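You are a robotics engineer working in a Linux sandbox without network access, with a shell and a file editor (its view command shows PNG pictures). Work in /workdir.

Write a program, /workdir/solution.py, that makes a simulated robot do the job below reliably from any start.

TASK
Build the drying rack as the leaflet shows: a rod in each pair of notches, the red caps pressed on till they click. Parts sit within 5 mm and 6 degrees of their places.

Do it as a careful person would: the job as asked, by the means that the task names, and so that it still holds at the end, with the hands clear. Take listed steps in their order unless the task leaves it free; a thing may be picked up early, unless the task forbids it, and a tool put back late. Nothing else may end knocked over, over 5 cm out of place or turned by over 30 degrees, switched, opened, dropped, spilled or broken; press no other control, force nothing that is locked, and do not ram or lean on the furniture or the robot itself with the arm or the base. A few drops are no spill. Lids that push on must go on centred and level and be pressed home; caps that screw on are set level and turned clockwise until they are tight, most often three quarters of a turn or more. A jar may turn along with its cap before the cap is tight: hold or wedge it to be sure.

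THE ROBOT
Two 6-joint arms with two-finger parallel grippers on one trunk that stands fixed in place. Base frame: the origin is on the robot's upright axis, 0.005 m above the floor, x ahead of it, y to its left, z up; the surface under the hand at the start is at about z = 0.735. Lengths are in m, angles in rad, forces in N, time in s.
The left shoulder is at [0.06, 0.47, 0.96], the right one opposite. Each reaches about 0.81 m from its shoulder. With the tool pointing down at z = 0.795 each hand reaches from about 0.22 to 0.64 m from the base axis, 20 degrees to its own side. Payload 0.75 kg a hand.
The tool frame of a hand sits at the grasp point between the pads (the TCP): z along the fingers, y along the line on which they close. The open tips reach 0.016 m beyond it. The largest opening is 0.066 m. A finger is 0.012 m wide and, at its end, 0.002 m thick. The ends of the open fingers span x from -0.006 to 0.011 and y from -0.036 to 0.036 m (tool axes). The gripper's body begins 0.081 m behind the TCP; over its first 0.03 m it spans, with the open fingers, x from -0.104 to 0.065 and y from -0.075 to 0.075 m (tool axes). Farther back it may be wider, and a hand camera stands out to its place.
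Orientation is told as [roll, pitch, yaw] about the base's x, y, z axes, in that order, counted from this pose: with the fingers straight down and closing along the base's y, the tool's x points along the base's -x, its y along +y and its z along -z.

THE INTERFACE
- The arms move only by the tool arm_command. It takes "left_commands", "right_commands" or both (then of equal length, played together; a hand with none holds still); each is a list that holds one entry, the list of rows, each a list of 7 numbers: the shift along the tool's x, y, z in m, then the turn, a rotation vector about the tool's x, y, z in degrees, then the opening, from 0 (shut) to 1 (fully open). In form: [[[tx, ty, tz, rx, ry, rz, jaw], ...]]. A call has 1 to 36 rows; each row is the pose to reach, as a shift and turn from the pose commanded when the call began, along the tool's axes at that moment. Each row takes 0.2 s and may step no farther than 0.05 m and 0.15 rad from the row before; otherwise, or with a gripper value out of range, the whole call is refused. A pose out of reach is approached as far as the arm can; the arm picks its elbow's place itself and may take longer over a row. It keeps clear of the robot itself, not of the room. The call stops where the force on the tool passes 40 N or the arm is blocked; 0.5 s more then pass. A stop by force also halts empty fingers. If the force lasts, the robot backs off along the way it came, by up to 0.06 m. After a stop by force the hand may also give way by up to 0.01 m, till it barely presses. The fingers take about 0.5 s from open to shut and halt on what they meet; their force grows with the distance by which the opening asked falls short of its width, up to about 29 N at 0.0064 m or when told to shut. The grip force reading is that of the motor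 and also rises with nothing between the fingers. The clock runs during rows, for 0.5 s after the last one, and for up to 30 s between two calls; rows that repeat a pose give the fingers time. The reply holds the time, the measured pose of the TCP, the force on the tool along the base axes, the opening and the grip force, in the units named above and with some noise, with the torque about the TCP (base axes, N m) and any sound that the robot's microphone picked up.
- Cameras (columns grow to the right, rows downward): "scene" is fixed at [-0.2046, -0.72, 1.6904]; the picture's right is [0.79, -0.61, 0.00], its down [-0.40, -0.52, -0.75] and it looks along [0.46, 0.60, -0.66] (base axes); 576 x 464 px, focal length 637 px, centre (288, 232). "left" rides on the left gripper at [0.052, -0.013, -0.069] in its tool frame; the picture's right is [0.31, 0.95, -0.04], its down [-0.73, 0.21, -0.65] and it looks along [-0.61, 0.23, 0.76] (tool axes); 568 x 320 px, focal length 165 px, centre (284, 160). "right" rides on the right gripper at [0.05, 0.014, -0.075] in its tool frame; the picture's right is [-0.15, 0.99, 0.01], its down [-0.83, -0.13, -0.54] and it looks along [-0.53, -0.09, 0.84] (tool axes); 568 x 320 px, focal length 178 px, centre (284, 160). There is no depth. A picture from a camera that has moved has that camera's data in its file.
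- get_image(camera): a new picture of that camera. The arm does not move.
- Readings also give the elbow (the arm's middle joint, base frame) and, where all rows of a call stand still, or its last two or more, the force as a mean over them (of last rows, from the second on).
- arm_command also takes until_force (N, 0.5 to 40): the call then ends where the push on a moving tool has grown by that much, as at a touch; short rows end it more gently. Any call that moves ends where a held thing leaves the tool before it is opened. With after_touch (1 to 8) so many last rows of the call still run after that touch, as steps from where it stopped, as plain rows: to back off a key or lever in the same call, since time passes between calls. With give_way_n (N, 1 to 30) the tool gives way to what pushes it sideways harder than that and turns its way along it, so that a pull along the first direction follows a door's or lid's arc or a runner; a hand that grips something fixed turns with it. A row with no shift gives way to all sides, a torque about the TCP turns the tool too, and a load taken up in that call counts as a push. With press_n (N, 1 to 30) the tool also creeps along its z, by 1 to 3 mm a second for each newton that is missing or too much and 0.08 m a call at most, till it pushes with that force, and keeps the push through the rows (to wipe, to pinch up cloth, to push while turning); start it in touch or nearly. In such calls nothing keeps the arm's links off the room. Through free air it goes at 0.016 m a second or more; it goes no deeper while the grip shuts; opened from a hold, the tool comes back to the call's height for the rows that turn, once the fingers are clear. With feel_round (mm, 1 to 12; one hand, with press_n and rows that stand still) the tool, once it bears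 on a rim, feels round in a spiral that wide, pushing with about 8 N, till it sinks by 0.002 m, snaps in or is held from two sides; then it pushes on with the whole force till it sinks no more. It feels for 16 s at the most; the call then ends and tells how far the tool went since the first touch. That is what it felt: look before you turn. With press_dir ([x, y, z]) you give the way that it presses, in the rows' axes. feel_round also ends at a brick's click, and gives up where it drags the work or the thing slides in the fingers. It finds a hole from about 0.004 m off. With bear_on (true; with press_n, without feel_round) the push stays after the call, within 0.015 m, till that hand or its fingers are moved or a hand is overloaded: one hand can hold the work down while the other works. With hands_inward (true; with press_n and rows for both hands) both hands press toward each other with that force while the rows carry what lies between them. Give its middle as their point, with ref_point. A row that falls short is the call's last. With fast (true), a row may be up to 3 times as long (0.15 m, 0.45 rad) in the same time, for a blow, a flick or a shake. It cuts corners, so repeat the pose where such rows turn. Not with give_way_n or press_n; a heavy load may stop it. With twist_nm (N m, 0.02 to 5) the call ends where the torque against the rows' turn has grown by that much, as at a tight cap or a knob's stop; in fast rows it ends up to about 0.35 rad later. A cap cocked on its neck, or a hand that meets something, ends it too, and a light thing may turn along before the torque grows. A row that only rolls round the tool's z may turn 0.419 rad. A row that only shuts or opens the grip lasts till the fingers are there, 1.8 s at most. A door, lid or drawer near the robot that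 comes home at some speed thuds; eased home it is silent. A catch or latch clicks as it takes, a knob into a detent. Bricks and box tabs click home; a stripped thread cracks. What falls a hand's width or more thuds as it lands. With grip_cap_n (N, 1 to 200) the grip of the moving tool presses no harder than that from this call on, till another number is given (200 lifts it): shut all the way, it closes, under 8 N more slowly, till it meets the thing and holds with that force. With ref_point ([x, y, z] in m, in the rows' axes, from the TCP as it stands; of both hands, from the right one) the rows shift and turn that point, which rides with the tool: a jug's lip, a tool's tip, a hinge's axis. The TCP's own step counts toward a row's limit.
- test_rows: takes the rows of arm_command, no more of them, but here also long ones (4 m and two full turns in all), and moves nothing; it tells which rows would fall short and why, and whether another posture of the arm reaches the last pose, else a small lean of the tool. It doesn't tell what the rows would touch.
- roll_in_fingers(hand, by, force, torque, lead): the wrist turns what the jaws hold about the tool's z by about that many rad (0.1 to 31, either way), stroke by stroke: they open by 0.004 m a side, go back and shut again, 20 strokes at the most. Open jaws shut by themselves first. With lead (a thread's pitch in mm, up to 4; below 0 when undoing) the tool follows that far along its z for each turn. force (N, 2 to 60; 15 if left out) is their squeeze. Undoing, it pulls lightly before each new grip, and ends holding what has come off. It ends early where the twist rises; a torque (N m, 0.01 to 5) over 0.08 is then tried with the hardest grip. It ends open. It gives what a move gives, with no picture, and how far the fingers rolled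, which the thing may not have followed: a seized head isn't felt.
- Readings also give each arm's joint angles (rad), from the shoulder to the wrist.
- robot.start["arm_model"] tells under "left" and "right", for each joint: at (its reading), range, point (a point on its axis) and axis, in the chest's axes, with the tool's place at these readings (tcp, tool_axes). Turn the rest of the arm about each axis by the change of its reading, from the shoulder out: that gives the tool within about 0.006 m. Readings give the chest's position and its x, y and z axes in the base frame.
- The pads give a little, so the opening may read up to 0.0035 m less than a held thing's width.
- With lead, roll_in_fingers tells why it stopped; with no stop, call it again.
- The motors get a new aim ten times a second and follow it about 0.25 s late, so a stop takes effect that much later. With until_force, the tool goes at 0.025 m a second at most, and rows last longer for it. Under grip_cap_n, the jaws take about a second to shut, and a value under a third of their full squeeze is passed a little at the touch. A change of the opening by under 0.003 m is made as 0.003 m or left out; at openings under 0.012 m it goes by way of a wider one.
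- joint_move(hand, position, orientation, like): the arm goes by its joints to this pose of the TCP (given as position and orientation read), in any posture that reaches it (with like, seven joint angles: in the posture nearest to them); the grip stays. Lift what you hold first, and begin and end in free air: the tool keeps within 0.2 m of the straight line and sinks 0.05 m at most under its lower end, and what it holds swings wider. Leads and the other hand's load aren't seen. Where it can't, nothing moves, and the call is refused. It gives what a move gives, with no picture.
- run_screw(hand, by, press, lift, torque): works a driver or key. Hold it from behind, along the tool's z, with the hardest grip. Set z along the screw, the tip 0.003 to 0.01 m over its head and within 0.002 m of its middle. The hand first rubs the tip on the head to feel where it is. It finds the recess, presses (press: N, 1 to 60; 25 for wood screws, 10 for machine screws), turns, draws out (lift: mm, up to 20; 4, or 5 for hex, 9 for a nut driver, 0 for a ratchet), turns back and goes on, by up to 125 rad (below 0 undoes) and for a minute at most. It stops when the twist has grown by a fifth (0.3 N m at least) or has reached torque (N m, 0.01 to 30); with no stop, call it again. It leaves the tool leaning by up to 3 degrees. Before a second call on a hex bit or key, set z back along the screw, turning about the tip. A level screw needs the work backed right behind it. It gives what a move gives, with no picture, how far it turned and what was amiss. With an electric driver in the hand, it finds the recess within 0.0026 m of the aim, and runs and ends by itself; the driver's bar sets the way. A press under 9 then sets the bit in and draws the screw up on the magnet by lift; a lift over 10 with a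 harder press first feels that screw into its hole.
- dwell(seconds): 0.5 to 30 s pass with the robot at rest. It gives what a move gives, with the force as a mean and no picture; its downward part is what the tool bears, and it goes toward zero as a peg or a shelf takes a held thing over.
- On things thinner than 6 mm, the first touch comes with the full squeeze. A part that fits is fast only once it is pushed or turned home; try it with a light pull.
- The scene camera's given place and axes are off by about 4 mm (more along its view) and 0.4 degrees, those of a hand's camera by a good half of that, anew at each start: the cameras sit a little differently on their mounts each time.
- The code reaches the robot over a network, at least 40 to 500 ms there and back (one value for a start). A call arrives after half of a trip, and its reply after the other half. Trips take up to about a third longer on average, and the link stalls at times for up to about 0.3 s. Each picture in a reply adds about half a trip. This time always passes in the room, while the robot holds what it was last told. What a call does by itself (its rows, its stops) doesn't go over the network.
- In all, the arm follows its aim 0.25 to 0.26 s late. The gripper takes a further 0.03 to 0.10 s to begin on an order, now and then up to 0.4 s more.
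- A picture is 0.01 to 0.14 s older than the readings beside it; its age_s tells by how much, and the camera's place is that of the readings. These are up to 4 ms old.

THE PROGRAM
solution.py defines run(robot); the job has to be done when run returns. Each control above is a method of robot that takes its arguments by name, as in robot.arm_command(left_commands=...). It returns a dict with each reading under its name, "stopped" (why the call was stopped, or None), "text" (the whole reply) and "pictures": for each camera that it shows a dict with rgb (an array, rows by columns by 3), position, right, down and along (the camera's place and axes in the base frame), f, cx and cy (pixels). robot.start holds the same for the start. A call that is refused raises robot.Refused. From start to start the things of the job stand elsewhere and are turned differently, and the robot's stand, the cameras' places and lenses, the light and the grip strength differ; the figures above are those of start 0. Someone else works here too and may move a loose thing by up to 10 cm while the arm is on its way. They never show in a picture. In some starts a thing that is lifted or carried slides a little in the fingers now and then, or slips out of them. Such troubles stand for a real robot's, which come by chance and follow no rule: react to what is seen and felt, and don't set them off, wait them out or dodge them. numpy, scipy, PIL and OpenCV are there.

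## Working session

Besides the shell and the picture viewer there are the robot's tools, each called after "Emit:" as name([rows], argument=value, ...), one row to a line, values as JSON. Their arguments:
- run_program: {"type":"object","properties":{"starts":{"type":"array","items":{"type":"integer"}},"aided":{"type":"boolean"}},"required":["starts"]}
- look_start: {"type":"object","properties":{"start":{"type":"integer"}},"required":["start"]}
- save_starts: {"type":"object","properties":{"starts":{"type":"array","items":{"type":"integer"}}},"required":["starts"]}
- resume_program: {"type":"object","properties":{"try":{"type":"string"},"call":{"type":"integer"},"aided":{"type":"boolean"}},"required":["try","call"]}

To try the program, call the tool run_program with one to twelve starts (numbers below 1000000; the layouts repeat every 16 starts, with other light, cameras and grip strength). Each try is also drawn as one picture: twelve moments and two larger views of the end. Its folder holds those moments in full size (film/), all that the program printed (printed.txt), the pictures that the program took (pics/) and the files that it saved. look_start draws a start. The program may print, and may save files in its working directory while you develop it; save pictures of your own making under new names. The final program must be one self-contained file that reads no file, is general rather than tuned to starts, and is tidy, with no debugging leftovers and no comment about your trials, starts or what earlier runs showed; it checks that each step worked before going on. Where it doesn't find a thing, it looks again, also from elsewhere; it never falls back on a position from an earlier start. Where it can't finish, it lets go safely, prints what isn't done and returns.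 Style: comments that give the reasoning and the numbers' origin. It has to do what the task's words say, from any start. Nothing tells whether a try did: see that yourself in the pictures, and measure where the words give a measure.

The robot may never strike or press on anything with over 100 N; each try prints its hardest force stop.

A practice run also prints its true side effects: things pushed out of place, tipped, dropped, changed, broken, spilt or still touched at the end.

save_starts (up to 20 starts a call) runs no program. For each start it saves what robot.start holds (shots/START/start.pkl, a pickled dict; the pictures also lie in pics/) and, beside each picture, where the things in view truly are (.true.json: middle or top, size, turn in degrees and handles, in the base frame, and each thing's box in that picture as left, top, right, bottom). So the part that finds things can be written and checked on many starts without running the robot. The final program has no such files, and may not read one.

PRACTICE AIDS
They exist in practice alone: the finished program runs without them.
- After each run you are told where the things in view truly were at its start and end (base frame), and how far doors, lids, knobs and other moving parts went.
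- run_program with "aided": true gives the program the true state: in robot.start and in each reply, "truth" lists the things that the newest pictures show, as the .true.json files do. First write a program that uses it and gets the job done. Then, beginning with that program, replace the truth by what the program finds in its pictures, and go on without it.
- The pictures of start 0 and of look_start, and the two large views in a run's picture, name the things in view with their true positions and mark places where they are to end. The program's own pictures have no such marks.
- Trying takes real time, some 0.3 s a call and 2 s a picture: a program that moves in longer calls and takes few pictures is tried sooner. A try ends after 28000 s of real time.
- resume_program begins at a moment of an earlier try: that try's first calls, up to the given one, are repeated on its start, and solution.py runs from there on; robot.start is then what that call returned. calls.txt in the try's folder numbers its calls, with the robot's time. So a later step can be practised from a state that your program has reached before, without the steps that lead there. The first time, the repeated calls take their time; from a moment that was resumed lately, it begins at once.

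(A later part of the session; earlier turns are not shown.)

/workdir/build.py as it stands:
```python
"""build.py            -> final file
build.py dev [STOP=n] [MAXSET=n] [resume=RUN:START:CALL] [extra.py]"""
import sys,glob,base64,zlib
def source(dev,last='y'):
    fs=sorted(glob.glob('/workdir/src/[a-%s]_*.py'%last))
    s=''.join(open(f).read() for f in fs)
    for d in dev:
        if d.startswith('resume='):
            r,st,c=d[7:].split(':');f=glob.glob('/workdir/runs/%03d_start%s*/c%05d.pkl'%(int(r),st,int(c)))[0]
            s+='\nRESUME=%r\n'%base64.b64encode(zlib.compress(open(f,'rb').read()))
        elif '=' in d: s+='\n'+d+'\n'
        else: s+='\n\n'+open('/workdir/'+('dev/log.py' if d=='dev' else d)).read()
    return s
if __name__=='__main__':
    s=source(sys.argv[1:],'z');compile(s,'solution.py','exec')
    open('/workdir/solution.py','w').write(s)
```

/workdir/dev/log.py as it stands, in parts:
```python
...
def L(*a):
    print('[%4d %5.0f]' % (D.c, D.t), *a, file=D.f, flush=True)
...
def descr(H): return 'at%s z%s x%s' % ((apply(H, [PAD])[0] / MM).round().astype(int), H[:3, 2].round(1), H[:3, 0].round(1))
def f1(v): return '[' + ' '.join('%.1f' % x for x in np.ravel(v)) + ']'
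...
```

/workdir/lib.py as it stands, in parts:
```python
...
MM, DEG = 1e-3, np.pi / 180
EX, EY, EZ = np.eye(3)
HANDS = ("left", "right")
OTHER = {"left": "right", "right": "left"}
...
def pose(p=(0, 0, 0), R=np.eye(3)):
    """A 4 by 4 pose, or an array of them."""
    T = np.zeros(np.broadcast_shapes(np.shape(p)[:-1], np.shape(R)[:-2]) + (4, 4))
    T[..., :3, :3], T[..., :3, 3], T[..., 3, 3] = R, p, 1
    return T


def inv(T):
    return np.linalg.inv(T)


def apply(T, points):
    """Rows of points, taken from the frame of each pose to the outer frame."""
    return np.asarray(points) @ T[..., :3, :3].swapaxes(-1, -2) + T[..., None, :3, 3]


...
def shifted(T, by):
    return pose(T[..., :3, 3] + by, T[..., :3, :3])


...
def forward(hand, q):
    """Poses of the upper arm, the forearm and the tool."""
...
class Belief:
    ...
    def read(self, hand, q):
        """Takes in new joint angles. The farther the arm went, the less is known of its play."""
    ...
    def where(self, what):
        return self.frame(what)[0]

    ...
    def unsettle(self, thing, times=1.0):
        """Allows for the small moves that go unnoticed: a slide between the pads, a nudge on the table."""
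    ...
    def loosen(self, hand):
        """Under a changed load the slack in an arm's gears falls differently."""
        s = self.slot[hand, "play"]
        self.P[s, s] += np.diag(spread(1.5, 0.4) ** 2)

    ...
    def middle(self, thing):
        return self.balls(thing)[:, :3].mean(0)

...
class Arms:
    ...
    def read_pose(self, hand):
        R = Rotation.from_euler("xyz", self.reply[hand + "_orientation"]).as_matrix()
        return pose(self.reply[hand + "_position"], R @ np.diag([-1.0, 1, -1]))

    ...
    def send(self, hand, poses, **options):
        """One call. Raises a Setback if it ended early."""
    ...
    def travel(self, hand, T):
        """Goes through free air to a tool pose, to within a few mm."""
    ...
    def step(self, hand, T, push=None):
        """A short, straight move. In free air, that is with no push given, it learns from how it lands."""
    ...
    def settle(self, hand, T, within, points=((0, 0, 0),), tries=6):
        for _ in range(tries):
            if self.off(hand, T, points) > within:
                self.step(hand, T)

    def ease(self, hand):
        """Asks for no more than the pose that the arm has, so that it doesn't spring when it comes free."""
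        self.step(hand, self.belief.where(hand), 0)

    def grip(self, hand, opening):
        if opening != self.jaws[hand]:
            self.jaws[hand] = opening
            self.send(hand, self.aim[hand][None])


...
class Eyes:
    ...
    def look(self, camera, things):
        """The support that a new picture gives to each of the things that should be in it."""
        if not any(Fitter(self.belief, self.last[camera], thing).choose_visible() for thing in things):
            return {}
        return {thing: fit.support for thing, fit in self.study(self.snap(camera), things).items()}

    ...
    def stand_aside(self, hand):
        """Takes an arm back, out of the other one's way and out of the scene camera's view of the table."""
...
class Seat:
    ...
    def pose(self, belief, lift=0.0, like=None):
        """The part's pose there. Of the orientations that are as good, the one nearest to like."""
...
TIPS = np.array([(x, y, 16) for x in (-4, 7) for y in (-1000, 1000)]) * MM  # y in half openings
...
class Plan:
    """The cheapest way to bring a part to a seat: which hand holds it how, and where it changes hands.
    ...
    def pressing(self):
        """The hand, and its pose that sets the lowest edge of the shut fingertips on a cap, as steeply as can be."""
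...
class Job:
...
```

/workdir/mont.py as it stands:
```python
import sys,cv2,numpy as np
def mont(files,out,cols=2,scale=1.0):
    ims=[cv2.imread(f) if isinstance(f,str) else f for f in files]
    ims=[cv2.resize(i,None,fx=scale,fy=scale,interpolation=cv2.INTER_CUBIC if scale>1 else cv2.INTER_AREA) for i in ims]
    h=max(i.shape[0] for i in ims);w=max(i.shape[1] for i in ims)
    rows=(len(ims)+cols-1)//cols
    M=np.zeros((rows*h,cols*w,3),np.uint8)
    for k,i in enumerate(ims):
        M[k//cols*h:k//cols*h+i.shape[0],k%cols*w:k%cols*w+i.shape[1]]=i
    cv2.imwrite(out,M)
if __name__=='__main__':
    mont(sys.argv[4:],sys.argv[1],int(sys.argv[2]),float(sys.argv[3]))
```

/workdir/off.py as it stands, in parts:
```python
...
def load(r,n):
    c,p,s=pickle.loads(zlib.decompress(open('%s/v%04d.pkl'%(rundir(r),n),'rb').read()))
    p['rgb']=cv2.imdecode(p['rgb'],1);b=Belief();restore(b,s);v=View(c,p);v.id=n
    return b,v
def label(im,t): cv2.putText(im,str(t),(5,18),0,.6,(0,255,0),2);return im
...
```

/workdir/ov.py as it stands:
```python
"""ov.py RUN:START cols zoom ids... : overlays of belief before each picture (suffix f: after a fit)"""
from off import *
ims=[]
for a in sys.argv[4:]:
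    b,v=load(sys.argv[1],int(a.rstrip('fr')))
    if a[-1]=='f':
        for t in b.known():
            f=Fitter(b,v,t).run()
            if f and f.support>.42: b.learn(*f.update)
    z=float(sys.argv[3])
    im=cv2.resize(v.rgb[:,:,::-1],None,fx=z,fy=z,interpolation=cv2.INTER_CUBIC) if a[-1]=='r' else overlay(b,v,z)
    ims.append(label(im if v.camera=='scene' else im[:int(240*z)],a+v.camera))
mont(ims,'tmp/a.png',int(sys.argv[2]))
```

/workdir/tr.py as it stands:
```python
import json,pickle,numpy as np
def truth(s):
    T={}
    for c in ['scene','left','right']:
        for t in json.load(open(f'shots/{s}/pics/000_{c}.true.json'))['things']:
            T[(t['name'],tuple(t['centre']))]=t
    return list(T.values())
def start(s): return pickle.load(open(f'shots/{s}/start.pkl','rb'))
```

```bash
cd /workdir && export OMP_NUM_THREADS=1; python ov.py 16:80 2 1.4 297 298 302 304 305 313; cp tmp/a.png tmp/b.png; python ov.py 16:86 2 1.4 247 249 250 252;  ./lg 16 80 945 972 | cut -c1-150; ./lg 16 80 1074 1089 | cut -c1-150
```

```text
945 step r z224.2 off [0 .3 1.8 .2 -.1 0]  F [5.2 4.4 .1] o19.8
946 see v261 left  yell4 .69/717(.2,.1) post20 .55/109(.3,.1) cap5 .73/59(.6,.6)
947 see v262 right  yell4 .79/587(.4,.1) post20 .79/116(.3,.1) cap5 .72/130(.1,.5)
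947 measured cap5 h [15.7] aside .1 turn .3 sd [.4 .3 .3]
948 step r z220.6 off [.1 .8 1.0 0 -.2 0] push 0 F [5.2 6.7 .5] o19.8
949 step r z212.3 off [.5 1.4 5.2 .5 -.1 0] push 0 F [.3 -.5 0] o19.8
950 step r z211.1 off [-.1 -.4 1.2 -.1 .1 0] push 0 F [4.7 4.4 2.8] o19.8
951 see v263 left  yell4 .69/651(.7,.2) post20 .94/74(.8,.2) cap5 .62/53(1.2,.7)
952 see v264 right  base0 .82/59(.7,.1) yell4 .77/605(.4,.1) post20 .82/59(.2,.1) cap5 .56/98(.7,.3)
952 measured cap5 h [1.6] aside .4 turn .5 sd [.5 .6 .5]
953 step r z210.9 off [.2 .3 -.3 0 .1 .1] push 0 F [1.0 .7 1.4] o19.8
955 step r z228.9 off [.2 .8 -.2 -.1 .1 0] push 0 F [4.0 4.9 -.1] o33.6
956 step r z254.7 off [-.6 1.1 -1.1 0 -.1 .1] push 0 F [3.6 4.9 .7] o33.6
956 PRESS left
957 travel r stand_aside [42.5 -80.9 98.4] q [-.8 .5 1.1 0 1.5 .1] off 1.3
958 travel l press [52.3 5.2 100.1] q [-.8 .7 .7 .1 1.3 -.2] off 1.8
959 see v265 left  base0 .71/34(.6,0) cap5 .82/185(1.3,.1)
961 step l z227.5 off [-.5 -.6 4.3 -.2 .1 .2]  F [-.4 .4 3.5] o0.0
962 step l z233.3 off [.6 -.2 -1.5 0 -.1 0]  F [-1.6 2.3 -1.9] o0.0
963 see v266 left  base0 .79/54(.7,.2) cap5 .77/178(.3,.2)
964 step l z234.5 off [-.2 .3 -2.8 .3 .2 .1] push 0 F [-1.2 2.6 .1] o0.0
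965 step l z230.2 off [1.0 -.7 1.8 -.3 -.4 .1] push 1.0 F [-3.5 4.1 -1.4] o0.0
966 step l z227.7 off [1.0 -.5 -.1 -.2 -.1 .2] push 2.0 F [5.0 -4.1 2.2] o0.0
967 step l z227.3 off [.4 -.6 -2.1 0 0 -.3] push 4.0 F [-2.6 2.1 7.1] o0.0
968 TEXT arm_command  heard: snap
968 step l z225.9 off [-.1 0 -1.2 .2 .1 -.1] push 8.0 F [1.4 -2.5 13.1] o0.0
969 step l z226.4 off [-.5 .1 -.5 .1 .2 0] push 0 F [3.2 -3.1 1.9] o0.0
970 step l z261.5 off [.3 -1.0 -.1 .1 .1 0] push 0 F [-4.9 4.4 -.5] o0.0
971 SEAT 14 cap [45.6 27.9 92.4] base [415.8 143.4 734.1] 106.5 scale .9390
972 travel l stand_aside [55.7 47.1 98.7] q [0 .5 1.1 0 1.5 -.2] off 1.2
972 TAKE right cap6 at[ 0  0 12] z[ .4 -.4 -.8] x[-.6  .6 -.5] toolz [.4 -.4 -.8]
1074 see v291 right  base0 .60/161(.6,.2) yell4 .22/495(.5,.2) post19 .73/114(1.9,.9) cap8 .69/117(.4,.2)
1075 travel l vantage [44.6 8.2 102.4] q [-.5 .9 .7 -1.1 1.8 -1.7] off 2.8
1076 see v292 left  base0 .74/466(2.1,.3) yell4 .22/265(1.3,.3) post19 .63/68(2.1,.3) cap8 .78/59(1.6,.3)
1076 measured cap8 h [43.5] aside 3.2 turn .7 sd [.8 .5 .5]
1077 step r z226.3 off [.6 .2 -.4 .1 .3 0]  F [.7 1.2 1.1] o19.5
1078 see v293 left  base0 .75/466(.1,0) yell4 .23/246(.1,0) post19 .48/46(.3,.1) cap8 .66/54(.6,.1)
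1079 see v294 right  base0 .66/152(.1,0) yell4 .21/245(.1,0) post19 .62/175(.5,.2) cap8 .67/117(.1,.4)
1079 measured cap8 h [15.7] aside .1 turn .1 sd [.5 .3 .5]
1080 step r z225.2 off [.1 .1 -3.3 0 0 0] push 0 F [.2 .4 1.9] o19.5
1081 step r z219.6 off [1.0 .6 2.6 .2 -.3 .1] push 1.5 F [0 -.2 .7] o19.5
1082 step r z214.6 off [.6 -.3 2.0 .2 -.3 0] push 1.5 F [.5 1.4 1.3] o19.5
1083 step r z213.9 off [.2 .8 .7 .2 -.1 0] push 0 F [-1.1 -1.5 -1.2] o19.5
1084 see v295 left  base0 .75/467(.2,0) yell4 .29/223(.2,0) post19 .66/33(.3,0) cap8 .68/56(1.1,.2)
1085 see v296 right  base0 .66/302(1.6,.2) yell4 .26/188(1.1,.2) post19 .41/185(.9,.1) cap8 .69/117(.7,.2)
1085 measured cap8 h [5.2] aside 2.2 turn .7 sd [1.0 .8 .7]
1086 step r z213.7 off [.2 -.1 .2 .1 0 .1] push 0 F [-.3 .5 -.4] o19.5
1088 step r z233.8 off [.4 .4 .1 .3 -.1 0] push 0 F [1.2 2.2 -.4] o33.3
1089 step r z261.6 off [.6 .8 -.3 .2 -.1 .1] push 0 F [-.6 -.3 -1.2] o33.3
1089 PRESS left
```

View /workdir/tmp/b.png

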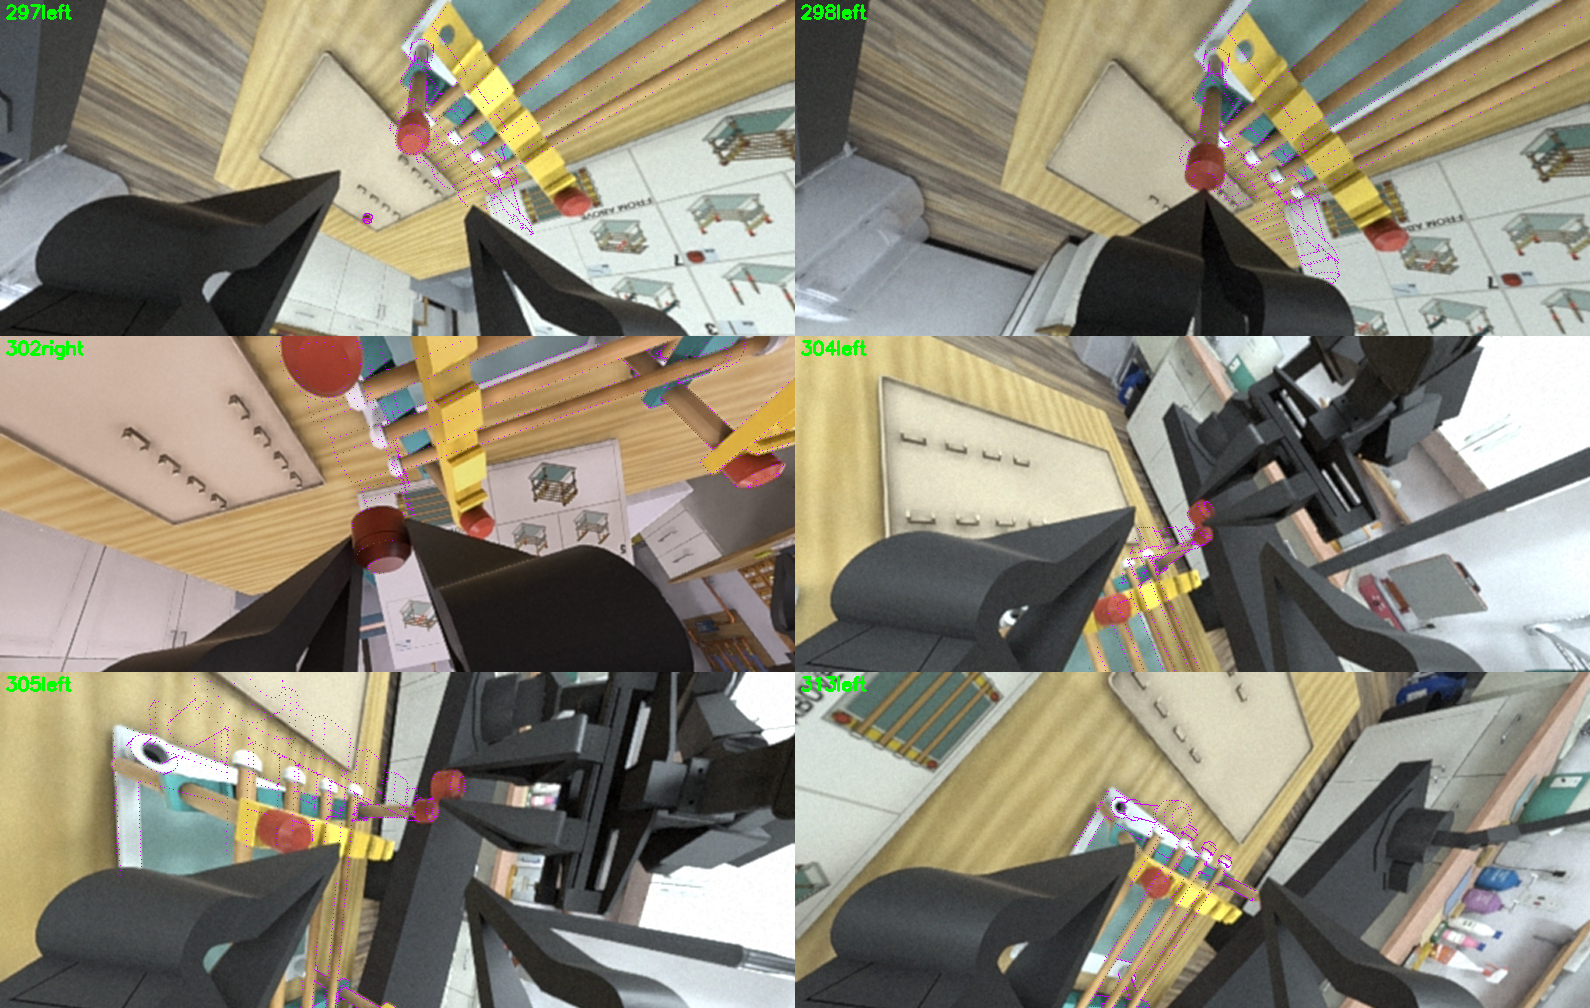

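View /workdir/tmp/a.png

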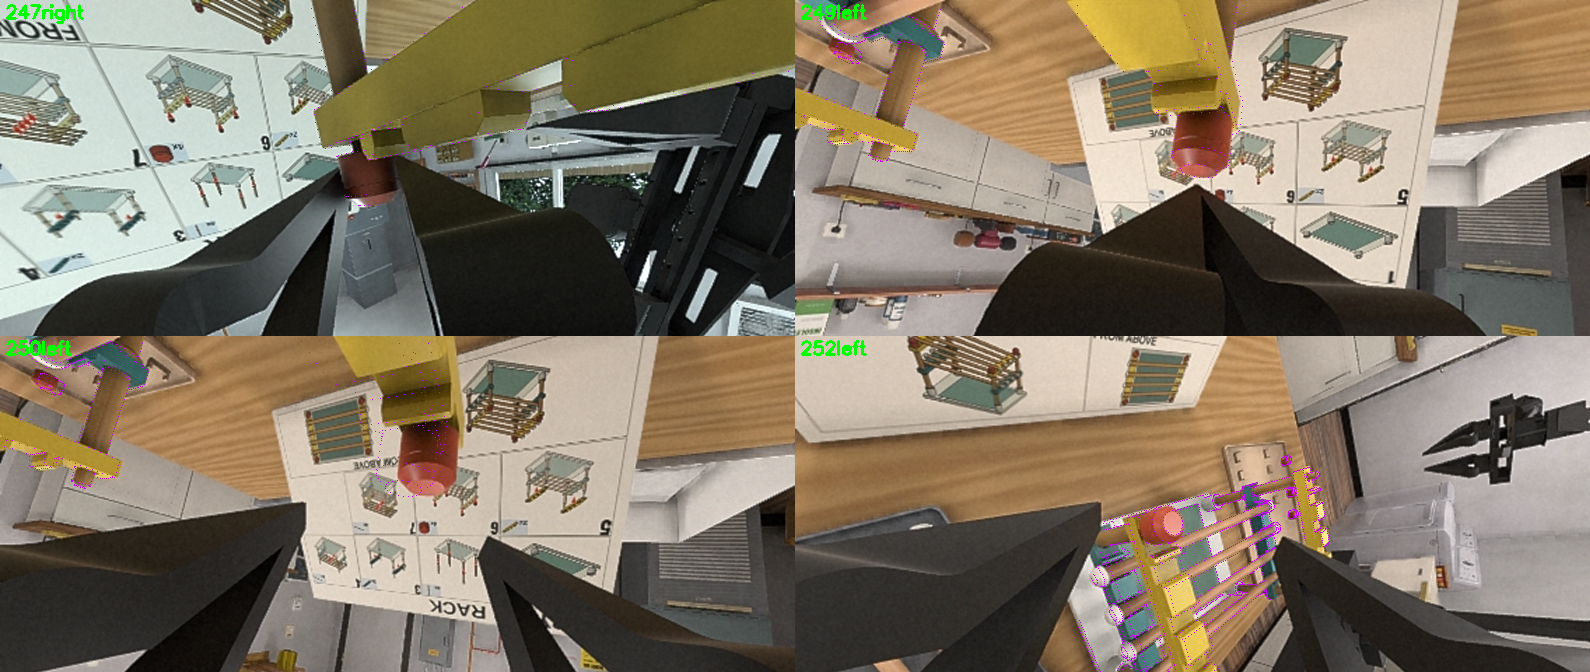

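```bash
cd /workdir && export OMP_NUM_THREADS=1; ./lg 16 80 984 1034 | cut -c1-150
```

```text
984 travel r fit [41.5 2.0 98.0] q [1.1 .6 1.0 -.4 1.2 .9] off 1.0
985 see v269 scene  base0 .62/291(.2,.1) yell4 .66/175(.2,.2)
986 see v270 right  base0 .93/204(.9,.1) yell4 .80/733(.8,.8) cap6 .69/115(.8,.4)
986 measured cap6 h [30.7] aside 1.7 turn .1 sd [.7 .5 .7]
987 step r z224.7 off [-1.0 1.0 -3.3 -.4 .3 .1]  F [.4 1.0 1.3] o19.5
988 step r z219.8 off [-.9 1.2 1.6 .2 -.1 .3]  F [-1.5 -4.2 -.9] o19.5
989 step r z221.3 off [-.7 .8 .1 .3 -.1 0]  F [-.8 .2 -1.9] o19.5
990 see v271 right  base0 .88/301(1.8,.2) yell4 .71/669(1.2,.3) cap6 .65/119(.2,.2)
990 measured cap6 h [5.1] aside 1.0 turn .2 sd [.5 .2 .5]
991 step r z220.0 off [-.8 -.7 -1.4 -.1 -.1 -.3] push 0 F [2.7 4.3 .3] o19.5
992 step r z216.0 off [-.3 .1 1.1 0 -.2 -.2] push 0 F [2.7 4.6 0] o19.5
993 step r z215.7 off [-1.3 .4 -2.7 0 .4 .1] push 0 F [.3 .1 2.0] o19.5
994 step r z215.6 off [-1.4 -.8 -2.9 -.3 .2 0] push 1.5 F [.1 -.6 6.1] o19.5
995 step r z215.6 off [-1.3 -.8 -3.0 -.2 .3 -.1] push 2.5 F [1.3 4.0 7.6] o19.5
996 step r z215.6 off [-.1 0 0 .1 0 -.1] push 0 F [-.4 -1.0 3.6] o19.5
997 see v272 right  base0 .88/305(1.1,.2) yell4 .71/677(.5,.3) cap6 .62/70(.2,.3)
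997 measured cap6 h [-.6] aside 2.2 turn .3 sd [.8 .3 .5]
998 step r z216.0 off [.2 -.5 -.1 -.1 0 .1] push 0 F [1.6 2.9 .2] o19.5
1000 step r z234.9 off [.1 -.7 .2 .2 .1 -.1] push 0 F [2.4 4.2 0] o33.6
1001 step r z261.5 off [.2 -.8 .8 .1 0 0] push 0 F [1.8 4.0 -.1] o33.6
1002 travel r stand_aside [42.5 -80.9 98.4] q [-.8 .5 1.1 0 1.5 .9] off 3.4
1002 TAKE left cap6 at[ 0  0 12] z[ .6 -.  -.8] x[-.8 -.  -.6] toolz [.6 0 -.8]
1003 travel l take [37.8 2.2 99.3] q [-1.2 .5 1.3 .7 1.2 -1.4] off 2.7
1004 see v273 left  cap6 .81/120(2.5,.2)
1006 step l z236.2 off [1.2 -.5 -2.0 0 .2 .3]  F [-.1 0 .7] o33.9
1007 step l z232.5 off [1.4 0 1.8 -.2 -.2 .1]  F [-1.0 4.1 -1.0] o33.9
1008 step l z233.0 off [-.4 -.1 1.3 -.2 0 -.1]  F [1.1 -3.2 -.3] o33.9
1009 see v274 left  cap6 .77/142(.4,.3)
1010 step l z215.8 off [-.7 -1.0 1.0 -.4 .1 -.3]  F [-2.3 3.2 .1] o33.9
1011 step l z217.2 off [-.6 1.0 -.5 .2 0 .2]  F [2.0 -3.8 -.2] o33.9
1012 step l z214.1 off [.4 -1.3 2.7 -.2 -.2 .1]  F [.7 -3.5 .2] o33.9
1013 took o19.8 grip 32.6
1014 step l z234.6 off [.2 -1.0 5.0 -.2 -.4 -.1]  F [1.0 -.6 -3.5] o19.8
1015 step l z272.4 off [-.4 -1.2 2.3 -.3 -.2 -.2]  F [1.0 -.5 -3.4] o19.8
1015 FIT left cap6
1016 travel l fit [45.1 27.9 98.4] q [-.7 0 1.9 .8 .8 -1.4] off 4.5
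1017 see v275 scene  base0 .66/814(.4,0) yell3 .69/304(.5,0) post18 .77/30(.4,.2)
1018 see v276 left  yell3 .77/462(.9,.3) post18 .64/66(1.5,.3) cap6 .76/81(.6,2.8)
1020 travel r vantage [48.7 5.5 103.2] q [.7 .7 1.0 1.0 .7 -1.7] off 3.1
1022 see v277 right  yell3 .74/585(.3,.1) post18 .77/119(.5,.1)
1023 travel r vantage [44.2 7.4 105.5] q [.9 .5 1.2 .8 .5 -1.6] off 3.3
1024 see v278 right  yell3 .71/662(.3,.1) post18 .75/114(.4,.1)
1025 travel r vantage [48.0 11.1 104.5] q [.8 .7 1.0 1.4 .5 -2.7] off 3.2
1026 see v279 right  base0 .80/70(1.0,.1) yell3 .66/268(.6,.1) post18 .68/182(.7,.2)
1026 measured cap6 h [47.5] aside 1.6 turn 2.2 sd [1.2 .9 .6]
1027 step l z224.3 off [-1.7 0 -.4 .2 0 0]  F [0 .6 .4] o19.2
1028 step l z227.5 off [-.3 .1 -3.6 .2 .3 .1]  F [2.1 -1.4 -1.1] o19.2
1029 step l z224.5 off [-.3 -.1 -.6 -.2 .3 .1]  F [.6 .5 .5] o19.2
1030 see v280 left  yell3 .65/636(1.0,.5) post18 .74/88(1.1,.3) cap6 .65/76(.5,.5)
1031 see v281 right  base0 .75/68(.1,0) yell3 .66/263(.1,.1) post18 .68/177(.2,0)
1032 travel r vantage [45.8 7.6 101.4] q [.8 .7 1.0 .5 .7 -1.4] off 1.8
1033 see v282 right  base0 .76/210(.6,.1) yell3 .68/164(.4,.1) post18 .84/107(.6,.1)
1034 travel r vantage [46.1 9.4 102.7] q [.8 .9 .7 .9 1.0 -.8] off 1.8
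```

```bash
cd /workdir && export OMP_NUM_THREADS=1; python ov.py 16:80 2 1.4 272f 274f 276 277 269r 275r
```

```text
(no output)
```

View /workdir/tmp/a.png

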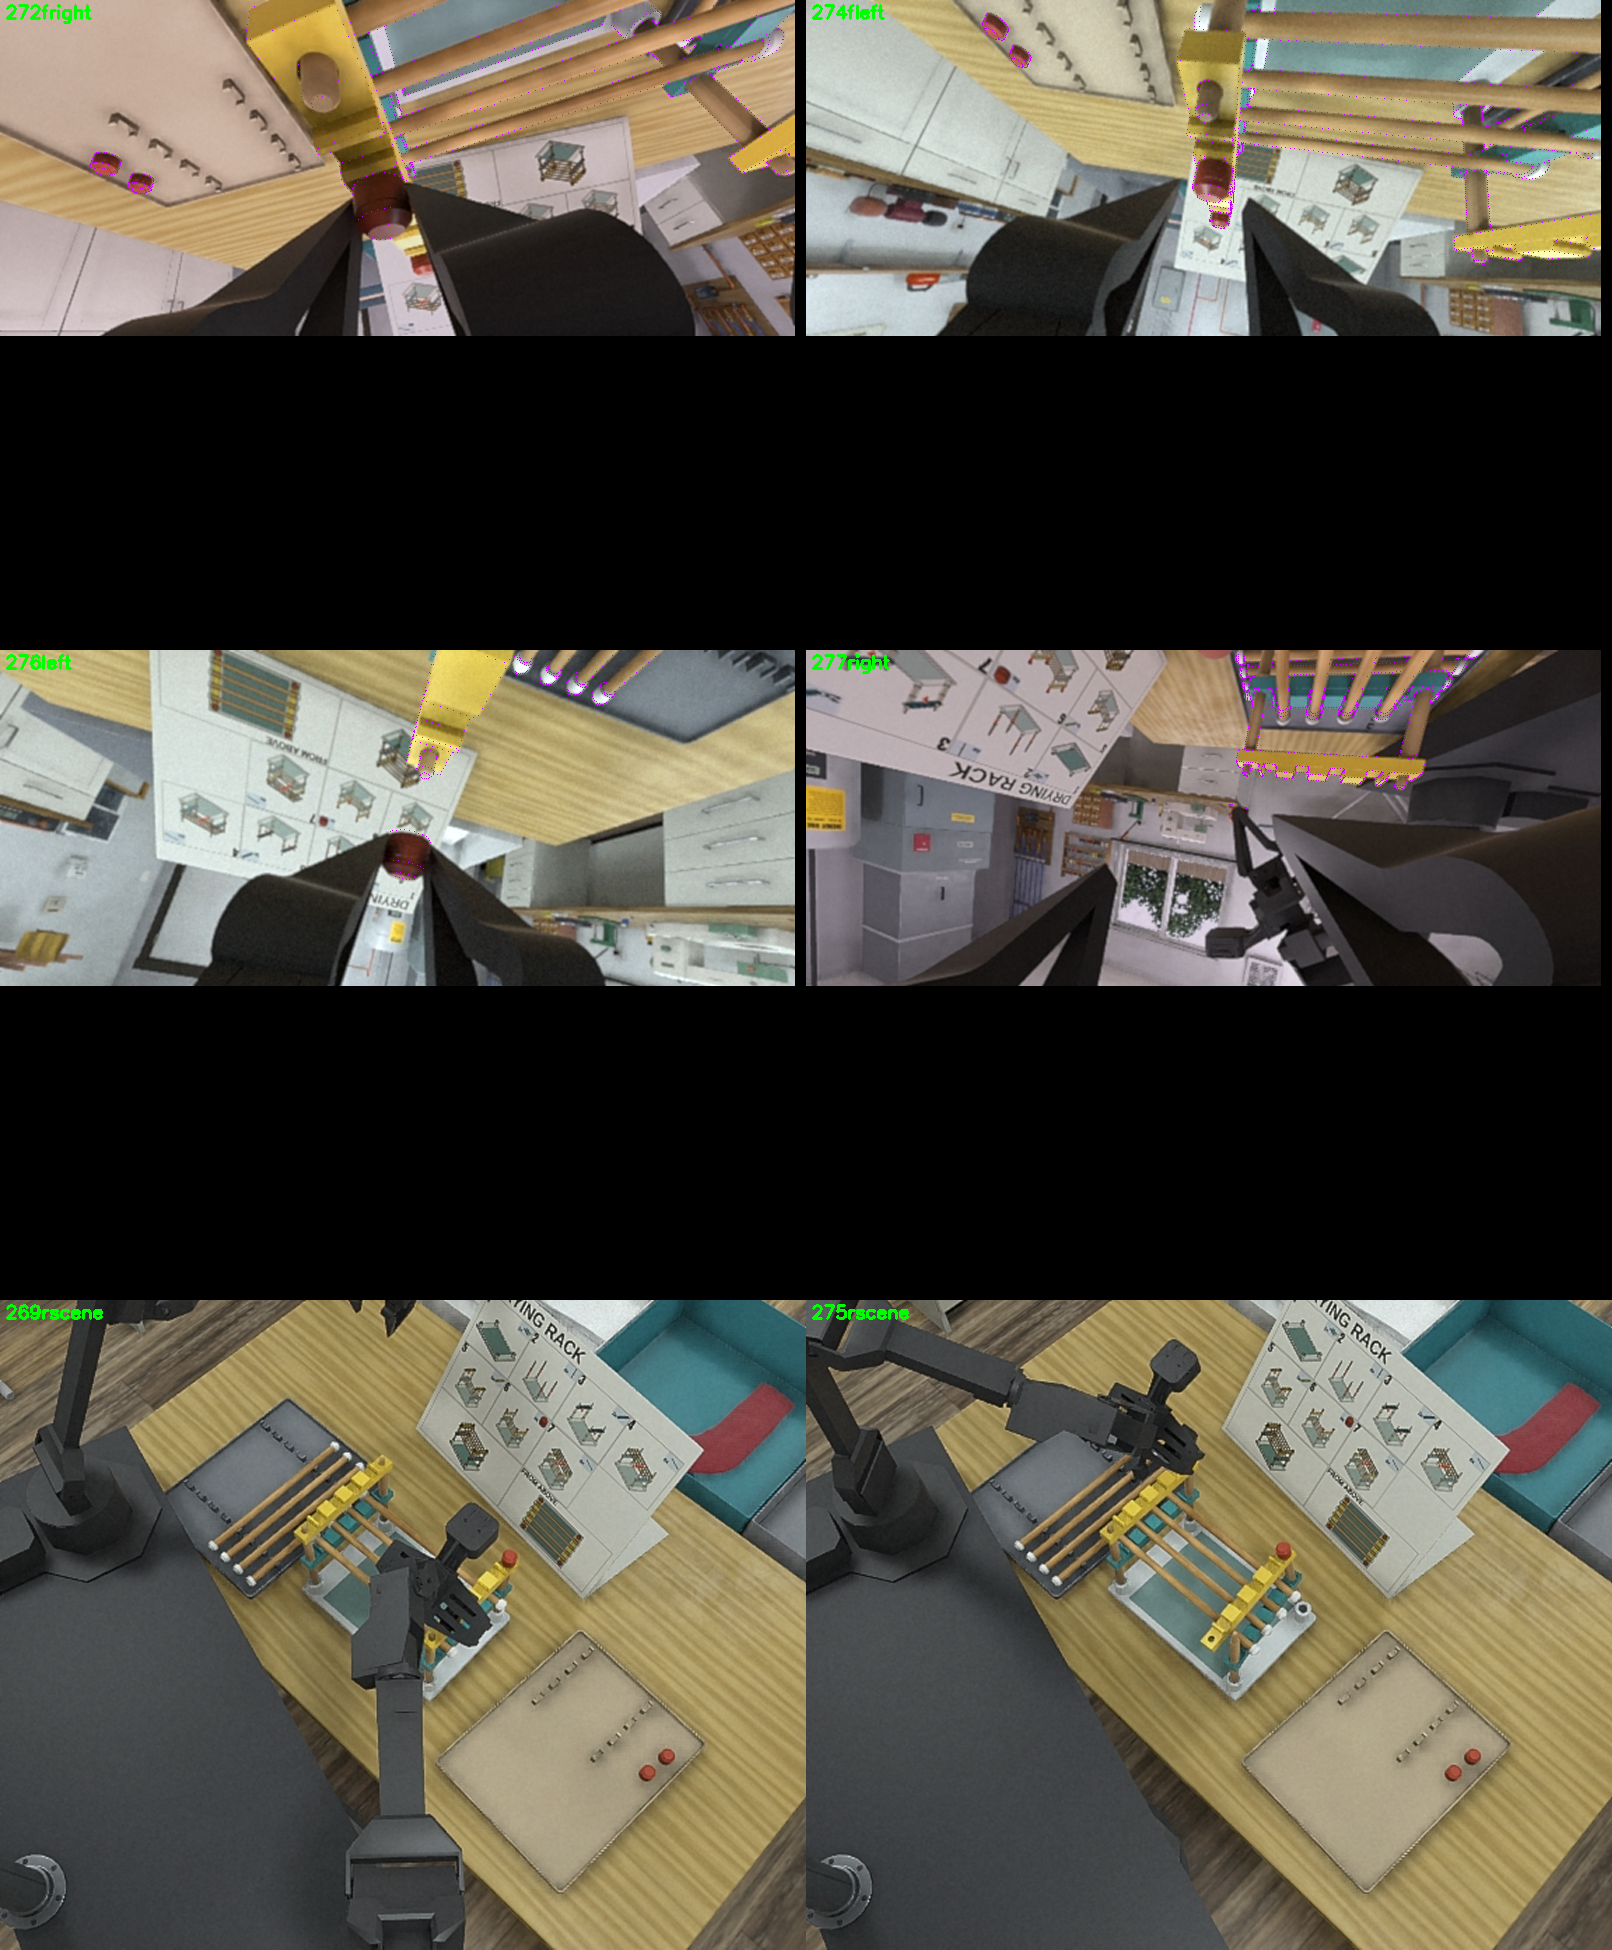

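```bash
cd /workdir && export OMP_NUM_THREADS=1; grep -h PRESS runs/016_start86/log.txt; python - <<'E'
from off import *
import base64
c,p,s=pickle.loads(zlib.decompress(open('runs/016_start86/v0249.pkl','rb').read()))
k=pickle.load(open('runs/016_start86/c00811.pkl','rb'))
calls=[x for x in pickle.load(open('runs/016_start86/calls.pkl','rb')) if 793<=x[8]<=801]
k['b']=s;k['arms'][0]['left']=forward('left',calls[0][3])[2];k['arms'][1]['left']=0;k['arms'][2]['left']=calls[1][5];k['arms'][3].add('right');k['c']=794;k['n']=1000
pickle.dump(k,open('runs/016_start86/c00794.pkl','wb'))
open('dev/exp.py','w').write('QS=%r\n'%[x[3].tolist() for x in calls[1:]]+'''
def work(j):
    b,a,e=j.belief,j.arms,j.eyes;cap=b.things[6];seat=j.seats[13];seat.part=cap;rail=b.things[4]
    def watch(hand,tag):
        b.loosen(hand);b.unsettle(cap);b.unsettle(rail);e.look(hand,[b.base,rail,cap]);e.look('scene',[b.base,rail,cap])
        L(tag,'cap top in tool',f1(apply(inv(b.where(hand))@b.where(cap),[.02*b.scale*EZ])/MM),'tip',f1(apply(b.where(hand),[TIPS.mean(0)])/MM),'read',f1(apply(a.read_pose(hand),[TIPS.mean(0)])/MM),'cap',f1(b.where(cap)[:3,3]/MM),'F',f1(a.reply[hand+'_wrist_force']))
    watch('left','W')
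    for q in QS:
        a.send('left',forward('left',np.array(q))[2][None]);watch('left','W')
    a.ease('left');a.step('left',shifted(b.where('left'),.04*EZ),0);a.grip('left',.066);watch('left','up')
    for hand,op in (('left',0),('left',.006),('right',0),('right',.006)):
        global HANDS
        pl=Plan(b,j.grips['cap'],cap,seat);H=HANDS;HANDS=(hand,);_,touch=pl.pressing();HANDS=H
        L('TRY',hand,op,descr(touch))
        def tool(h): return pose(np.r_[xy,h])@touch
        def level(): return b.where(hand)[2,3]-touch[2,3]
        xy=b.middle(cap)[:2]
        e.stand_aside(OTHER[hand]);a.travel(hand,tool(seat.pose(b,seat.hover)[2,3]))
        for _ in range(2):
            b.unsettle(cap);e.look(hand,[b.base,cap]);a.grip(hand,op);xy=b.middle(cap)[:2]
            a.settle(hand,tool(b.where(cap)[2,3]+.006),1.5*MM,[TIPS.mean(0)],3)
        for push in (0,1,2,4,8,13,17,20,23,26):
            a.step(hand,tool(level()-2.5*MM),push);watch(hand,'W%d'%push)
            if level()<seat.pose(b)[2,3]-.008: break
        a.ease(hand);a.step(hand,tool(level()+.035),0);a.grip(hand,.066);watch(hand,'up')
Job.work=work
''')
E
python build.py dev resume=16:86:794 dev/exp.py
```

```text
[ 787  1210]  PRESS left at[-1  1 27] z[ 0.5 -0.5 -0.7] x[-0.5  0.5 -0.7]
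```

Emit:
resume_program(try="016_start86", call=794)

```text
start 86: the program ran to its end; ended at 1382 s after 186 calls; force stops 1, the hardest at 43 N; side effects: none; picture: runs/017_start86/film.png
truly, at the start (base frame, m): drying rack base middle [0.505, -0.047, 0.769], turned -105.0 degrees; wooden rack post middle [0.568, -0.392, 0.766], turned 166.0 degrees; wooden rack post middle [0.533, -0.383, 0.766], turned 166.0 degrees; wooden rack post middle [0.498, -0.374, 0.766], turned 166.0 degrees; wooden rack post middle [0.464, -0.365, 0.766], turned 166.0 degrees; teal notched rail middle [0.426, -0.352, 0.762], turned 166.0 degrees; teal notched rail middle [0.356, -0.333, 0.762], turned 166.0 degrees; wooden drying rod middle [0.576, 0.363, 0.765], turned 82.0 degrees; wooden drying rod middle [0.572, 0.333, 0.765], turned -98.0 degrees; wooden drying rod middle [0.567, 0.303, 0.765], turned -98.0 degrees; wooden drying rod middle [0.563, 0.273, 0.765], turned -98.0 degrees; yellow notched rail middle [0.314, -0.323, 0.762], turned 169.0 degrees; yellow notched rail middle [0.388, -0.343, 0.762], turned 166.0 degrees; wooden drying rod middle [0.558, 0.244, 0.765], turned -98.0 degrees; wooden drying rod middle [0.554, 0.214, 0.765], turned -98.0 degrees; wooden drying rod middle [0.55, 0.184, 0.765], turned -98.0 degrees
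truly, at the end (base frame, m): drying rack base middle [0.505, -0.047, 0.769], turned -105.0 degrees; wooden rack post middle [0.401, -0.141, 0.855], turned 108.0 degrees; wooden rack post middle [0.461, 0.087, 0.855], turned 78.0 degrees; wooden rack post middle [0.55, -0.18, 0.855], turned 66.0 degrees; teal notched rail middle [0.475, -0.161, 0.858], turned 75.0 degrees; teal notched rail middle [0.535, 0.067, 0.858], turned 75.0 degrees; wooden drying rod middle [0.554, -0.059, 0.867], turned -15.0 degrees; wooden drying rod middle [0.521, -0.051, 0.867], turned 165.0 degrees; wooden drying rod middle [0.488, -0.043, 0.867], turned 165.0 degrees; wooden drying rod middle [0.456, -0.034, 0.867], turned 165.0 degrees; yellow notched rail middle [0.535, 0.067, 0.933], turned 75.0 degrees; yellow notched rail middle [0.476, -0.16, 0.933], turned -105.0 degrees; wooden drying rod middle [0.558, 0.244, 0.765], turned -98.0 degrees; wooden drying rod middle [0.554, 0.214, 0.765], turned -98.0 degrees; wooden drying rod middle [0.55, 0.184, 0.765], turned -98.0 degrees; wooden drying rod middle [0.545, 0.155, 0.765], turned -98.0 degrees
Not done: 4 of the 4 caps.
Not done: 4 of the 8 rods.
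done 12
calls 980 t 1381.9 wall 1652 cpu 21 pics 1107 MB 254
```

```bash
cd /workdir && grep -E "\] (W|up|TRY|TEXT)" runs/017_start86/log.txt | sed 's/cap top in tool//; s/left joints.*|//' | cut -c14-
```

```text
W  [11.5 -0.1 21.0] tip [613.1 44.8 964.3] read [618.9 54.0 967.8] cap [610.7 47.0 934.7] F [3.3 -1.6 0.2]
W  [9.7 -0.1 19.8] tip [612.8 45.2 962.1] read [618.8 53.8 965.9] cap [610.6 47.2 934.7] F [1.4 -0.9 1.0]
W  [9.0 -0.7 19.8] tip [612.9 46.0 961.6] read [618.7 54.5 965.1] cap [610.6 47.3 934.7] F [0.5 -0.3 1.3]
W  [9.4 0.5 16.7] tip [613.8 44.9 959.8] read [620.0 53.9 963.6] cap [610.4 48.7 934.6] F [-1.8 1.2 6.1]
W  [9.5 0.5 16.7] tip [613.9 45.0 959.7] read [620.5 54.9 963.2] cap [610.4 48.9 934.6] F [-0.5 0.0 7.2]
W  [9.2 1.4 17.1] tip [613.2 44.7 959.7] read [619.8 54.2 963.2] cap [610.6 48.9 934.5] F [-0.1 -0.4 11.0]
W  [11.7 6.7 9.5] tip [614.4 39.8 956.2] read [619.6 53.4 962.8] cap [610.8 53.7 934.2] F [2.4 -2.4 15.4]
W  [12.1 6.6 8.9] tip [614.2 40.2 956.3] read [618.1 52.3 959.2] cap [610.0 54.7 934.4] F [1.4 -1.8 17.0]
up  [37.8 7.3 35.0] tip [612.7 41.1 992.9] read [617.8 49.9 997.0] cap [610.3 53.4 934.4] F [1.6 -1.3 -0.4]
TRY left 0 at[-1  1 27] z[ 0.5 -0.5 -0.7] x[-0.5  0.5 -0.7]
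W0  [9.6 -0.6 18.8] tip [613.6 50.1 961.1] read [620.1 60.1 965.5] cap [610.3 51.8 934.5] F [-1.6 0.9 -0.3]
W1  [8.1 -1.4 18.7] tip [613.5 50.8 959.8] read [619.6 59.6 963.8] cap [610.2 51.3 934.3] F [-2.7 0.6 2.2]
W2  [8.7 -2.0 18.0] tip [614.6 50.2 959.6] read [620.6 59.2 963.8] cap [610.2 51.2 934.1] F [-4.2 1.1 2.9]
W4  [8.7 -2.3 17.5] tip [614.8 50.3 959.4] read [620.8 58.9 964.0] cap [610.0 51.2 934.2] F [2.0 -1.0 6.1]
W8  [7.7 -3.1 18.5] tip [614.5 51.9 959.2] read [621.3 60.2 963.5] cap [610.1 51.3 934.2] F [0.4 -0.4 10.8]
W13  [-25.2 -13.4 2.6] tip [611.7 56.6 924.1] read [618.0 63.2 930.4] cap [608.6 41.0 933.8] F [-0.5 0.6 -0.3]
up  [7.5 0.6 19.8] tip [612.1 45.1 958.9] read [619.3 56.5 963.9] cap [611.2 46.6 933.2] F [0.5 0.7 -0.6]
TRY left 0.006 at[-1  1 27] z[ 0.5 -0.5 -0.7] x[-0.5  0.5 -0.7]
W0  [8.4 0.1 18.6] tip [613.1 45.9 959.6] read [619.8 56.4 963.9] cap [610.6 48.2 934.0] F [-2.1 1.1 1.7]
W1  [9.0 -1.1 17.9] tip [614.4 46.1 959.5] read [621.1 56.8 963.6] cap [610.3 48.2 934.0] F [-2.4 2.1 3.1]
W2  [9.2 -1.3 17.5] tip [615.0 46.0 959.4] read [621.8 57.0 963.4] cap [610.4 48.2 934.0] F [-2.2 1.5 5.3]
W4  [8.9 -2.1 17.9] tip [615.5 46.7 959.5] read [622.5 57.6 963.4] cap [610.6 48.1 934.0] F [-3.3 2.6 5.8]
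W8  [9.1 -1.6 17.5] tip [615.6 46.2 959.3] read [622.6 56.9 963.1] cap [610.6 48.2 933.9] F [-3.2 1.5 12.2]
W13  [9.1 -1.6 17.5] tip [615.5 46.4 959.2] read [622.5 57.1 962.9] cap [610.4 48.4 933.8] F [2.5 -0.7 15.8]
TEXT arm_command  stops so far: 1, the hardest at 43 N
W17  [8.7 -1.0 17.9] tip [614.4 46.4 958.6] read [621.5 56.9 961.9] cap [610.2 48.4 933.2] F [-2.5 1.5 19.9]
W20  [8.7 -1.9 17.6] tip [615.0 47.1 958.4] read [622.2 57.6 961.9] cap [610.1 48.6 933.2] F [-1.5 1.3 22.8]
W23  [9.0 -2.1 17.5] tip [615.7 46.9 958.5] read [622.8 57.3 961.8] cap [610.4 48.4 933.2] F [-0.1 -0.4 24.8]
W26  [8.9 -2.1 17.4] tip [615.8 48.0 958.5] read [622.9 57.5 961.6] cap [610.5 49.4 933.3] F [-3.6 3.0 31.2]
up  [37.0 -1.4 41.0] tip [615.0 46.7 995.2] read [620.4 55.2 998.8] cap [609.7 49.7 933.4] F [-0.4 0.2 -1.5]
TRY right 0 at[-3 -2 27] z[ 0.8  0.4 -0.4] x[-0.4 -0.2 -0.9]
W0  [9.2 -2.3 18.8] tip [611.0 51.4 960.9] read [606.1 56.0 967.0] cap [610.6 48.9 934.0] F [1.9 2.1 -0.6]
W1  [8.0 -0.9 17.3] tip [612.2 50.5 959.2] read [607.0 55.4 965.1] cap [610.4 48.7 934.0] F [1.5 2.6 4.4]
W2  [7.9 -0.1 17.5] tip [612.4 49.4 959.2] read [607.4 54.6 964.8] cap [610.3 48.3 934.1] F [-1.7 -2.7 6.6]
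W4  [8.3 0.3 16.7] tip [613.1 49.3 959.3] read [607.9 54.6 964.7] cap [610.1 48.1 934.1] F [0.0 -0.3 6.2]
W8  [8.0 -1.0 16.8] tip [611.9 50.4 959.1] read [607.0 55.7 964.5] cap [609.8 48.2 934.2] F [-1.6 -1.5 12.9]
W13  [8.3 0.9 15.8] tip [613.0 49.2 959.0] read [608.2 54.6 964.5] cap [609.1 48.1 934.2] F [-1.9 -2.2 17.0]
W17  [8.4 0.9 15.6] tip [613.1 49.3 959.1] read [608.3 54.7 964.4] cap [608.9 48.1 934.3] F [1.4 2.8 20.1]
W20  [8.0 -0.4 16.2] tip [611.9 50.6 959.0] read [606.8 56.4 964.3] cap [609.1 48.4 934.3] F [1.1 0.4 24.6]
W23  [7.9 0.6 16.5] tip [612.2 49.4 959.2] read [607.4 55.1 964.2] cap [609.1 48.3 934.5] F [-2.5 -3.7 26.1]
W26  [8.3 -0.1 15.5] tip [611.9 50.9 959.2] read [607.0 56.6 964.1] cap [608.3 48.8 934.6] F [1.0 1.8 29.5]
up  [40.9 -0.2 33.4] tip [611.5 49.4 996.0] read [608.0 54.2 1001.5] cap [609.6 48.4 934.2] F [1.4 2.2 -1.5]
TRY right 0.006 at[-3 -2 27] z[ 0.8  0.4 -0.4] x[-0.4 -0.2 -0.9]
W0  [12.8 0.2 19.8] tip [612.1 49.8 964.9] read [607.5 54.8 970.3] cap [609.5 48.9 934.4] F [0.4 1.4 1.0]
W1  [7.7 -1.1 18.6] tip [610.9 49.7 960.0] read [606.3 55.2 966.1] cap [610.0 48.2 934.5] F [0.8 2.4 -0.4]
W2  [8.0 -0.6 17.4] tip [611.8 49.7 959.9] read [606.9 55.1 965.1] cap [609.9 48.1 934.7] F [0.1 0.3 5.3]
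W4  [8.1 0.4 16.9] tip [612.7 49.0 959.8] read [607.8 55.0 965.1] cap [609.9 48.0 934.7] F [-2.2 -3.1 6.7]
W8  [8.1 0.0 16.6] tip [612.4 49.5 959.7] read [608.1 55.2 964.8] cap [609.7 48.0 934.7] F [3.4 2.9 10.4]
W13  [8.4 0.0 15.7] tip [612.2 50.2 959.7] read [607.4 55.9 964.6] cap [608.6 48.2 934.9] F [-2.3 -3.2 17.5]
W17  [8.3 -0.1 15.5] tip [611.2 51.0 959.6] read [607.0 56.1 964.3] cap [607.7 48.7 934.9] F [-1.2 -0.3 23.3]
W20  [8.9 0.5 14.1] tip [611.3 50.8 959.6] read [606.6 56.6 964.3] cap [606.2 48.2 935.1] F [-0.9 0.0 27.8]
W23  [8.9 0.2 13.9] tip [611.0 51.2 959.7] read [606.3 56.9 964.1] cap [605.9 48.3 935.1] F [-0.7 -0.5 30.9]
W26  [8.9 0.0 14.0] tip [610.8 51.3 959.9] read [606.1 57.1 964.0] cap [605.8 48.3 935.3] F [-1.4 -0.2 31.0]
up  [40.0 -0.7 33.0] tip [610.4 50.5 995.9] read [607.0 55.3 1000.8] cap [608.5 48.6 935.1] F [1.1 3.1 -0.9]
```

```bash
cd /workdir && export OMP_NUM_THREADS=1; grep -E "see v.*left|\] (W|up|TRY)" runs/017_start86/log.txt | cut -c14-40 | head -48 | tr '\n' ' '; python - <<'E'
from off import *
import re
ids=[int(x) for x in re.findall(r'see v(\d+) left',open('runs/017_start86/log.txt').read())]
ims=[]
for i in [ids[k] for k in (2,4,5,6,13,14,15,22,24,25,27,28)]:
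    b,v=load('17:86',i)
    ims.append(label(cv2.resize(v.rgb[85:175,240:340,::-1],None,fx=4,fy=4,interpolation=cv2.INTER_CUBIC),i))
mont(ims,'tmp/a.png',4)
E
```

```text
  see v1001 left  yell4 0.7 W cap top in tool [11.5 -0.   see v1003 left  yell4 0.8 W cap top in tool [9.7 -0.1   see v1005 left  yell4 0.8 W cap top in tool [9.0 -0.7   see v1007 left  yell4 0.7 W cap top in tool [9.4 0.5    see v1009 left  yell4 0.8 W cap top in tool [9.5 0.5    see v1011 left  yell4 0.8 W cap top in tool [9.2 1.4    see v1013 left  yell4 0.7 W cap top in tool [11.7 6.7   see v1015 left  yell4 0.7 W cap top in tool [12.1 6.6   see v1017 left  yell4 0.6 up cap top in tool [37.8 7. TRY left 0 at[-1  1 27] z[    see v1019 left  cap6 0.85   see v1020 left  cap6 0.76   see v1021 left  yell4 0.8 W0 cap top in tool [9.6 -0.   see v1023 left  yell4 0.8 W1 cap top in tool [8.1 -1.   see v1025 left  yell4 0.8 W2 cap top in tool [8.7 -2.   see v1027 left  yell4 0.8 W4 cap top in tool [8.7 -2.   see v1029 left  yell4 0.8 W8 cap top in tool [7.7 -3.   see v1031 left  yell4 0.7 W13 cap top in tool [-25.2    see v1033 left  yell4 0.7 up cap top in tool [7.5 0.6 TRY left 0.006 at[-1  1 27]   see v1035 left  cap6 0.90   see v1036 left  cap6 0.65   see v1037 left  yell4 0.8 W0 cap top in tool [8.4 0.1   see v1039 left  yell4 0.8 W1 cap top in tool [9.0 -1.   see v1041 left  yell4 0.7 W2 cap top in tool [9.2 -1.   see v1043 left  yell4 0.7 W4 cap top in tool [8.9 -2.   see v1045 left  yell4 0.7 W8 cap top in tool [9.1 -1. 
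```

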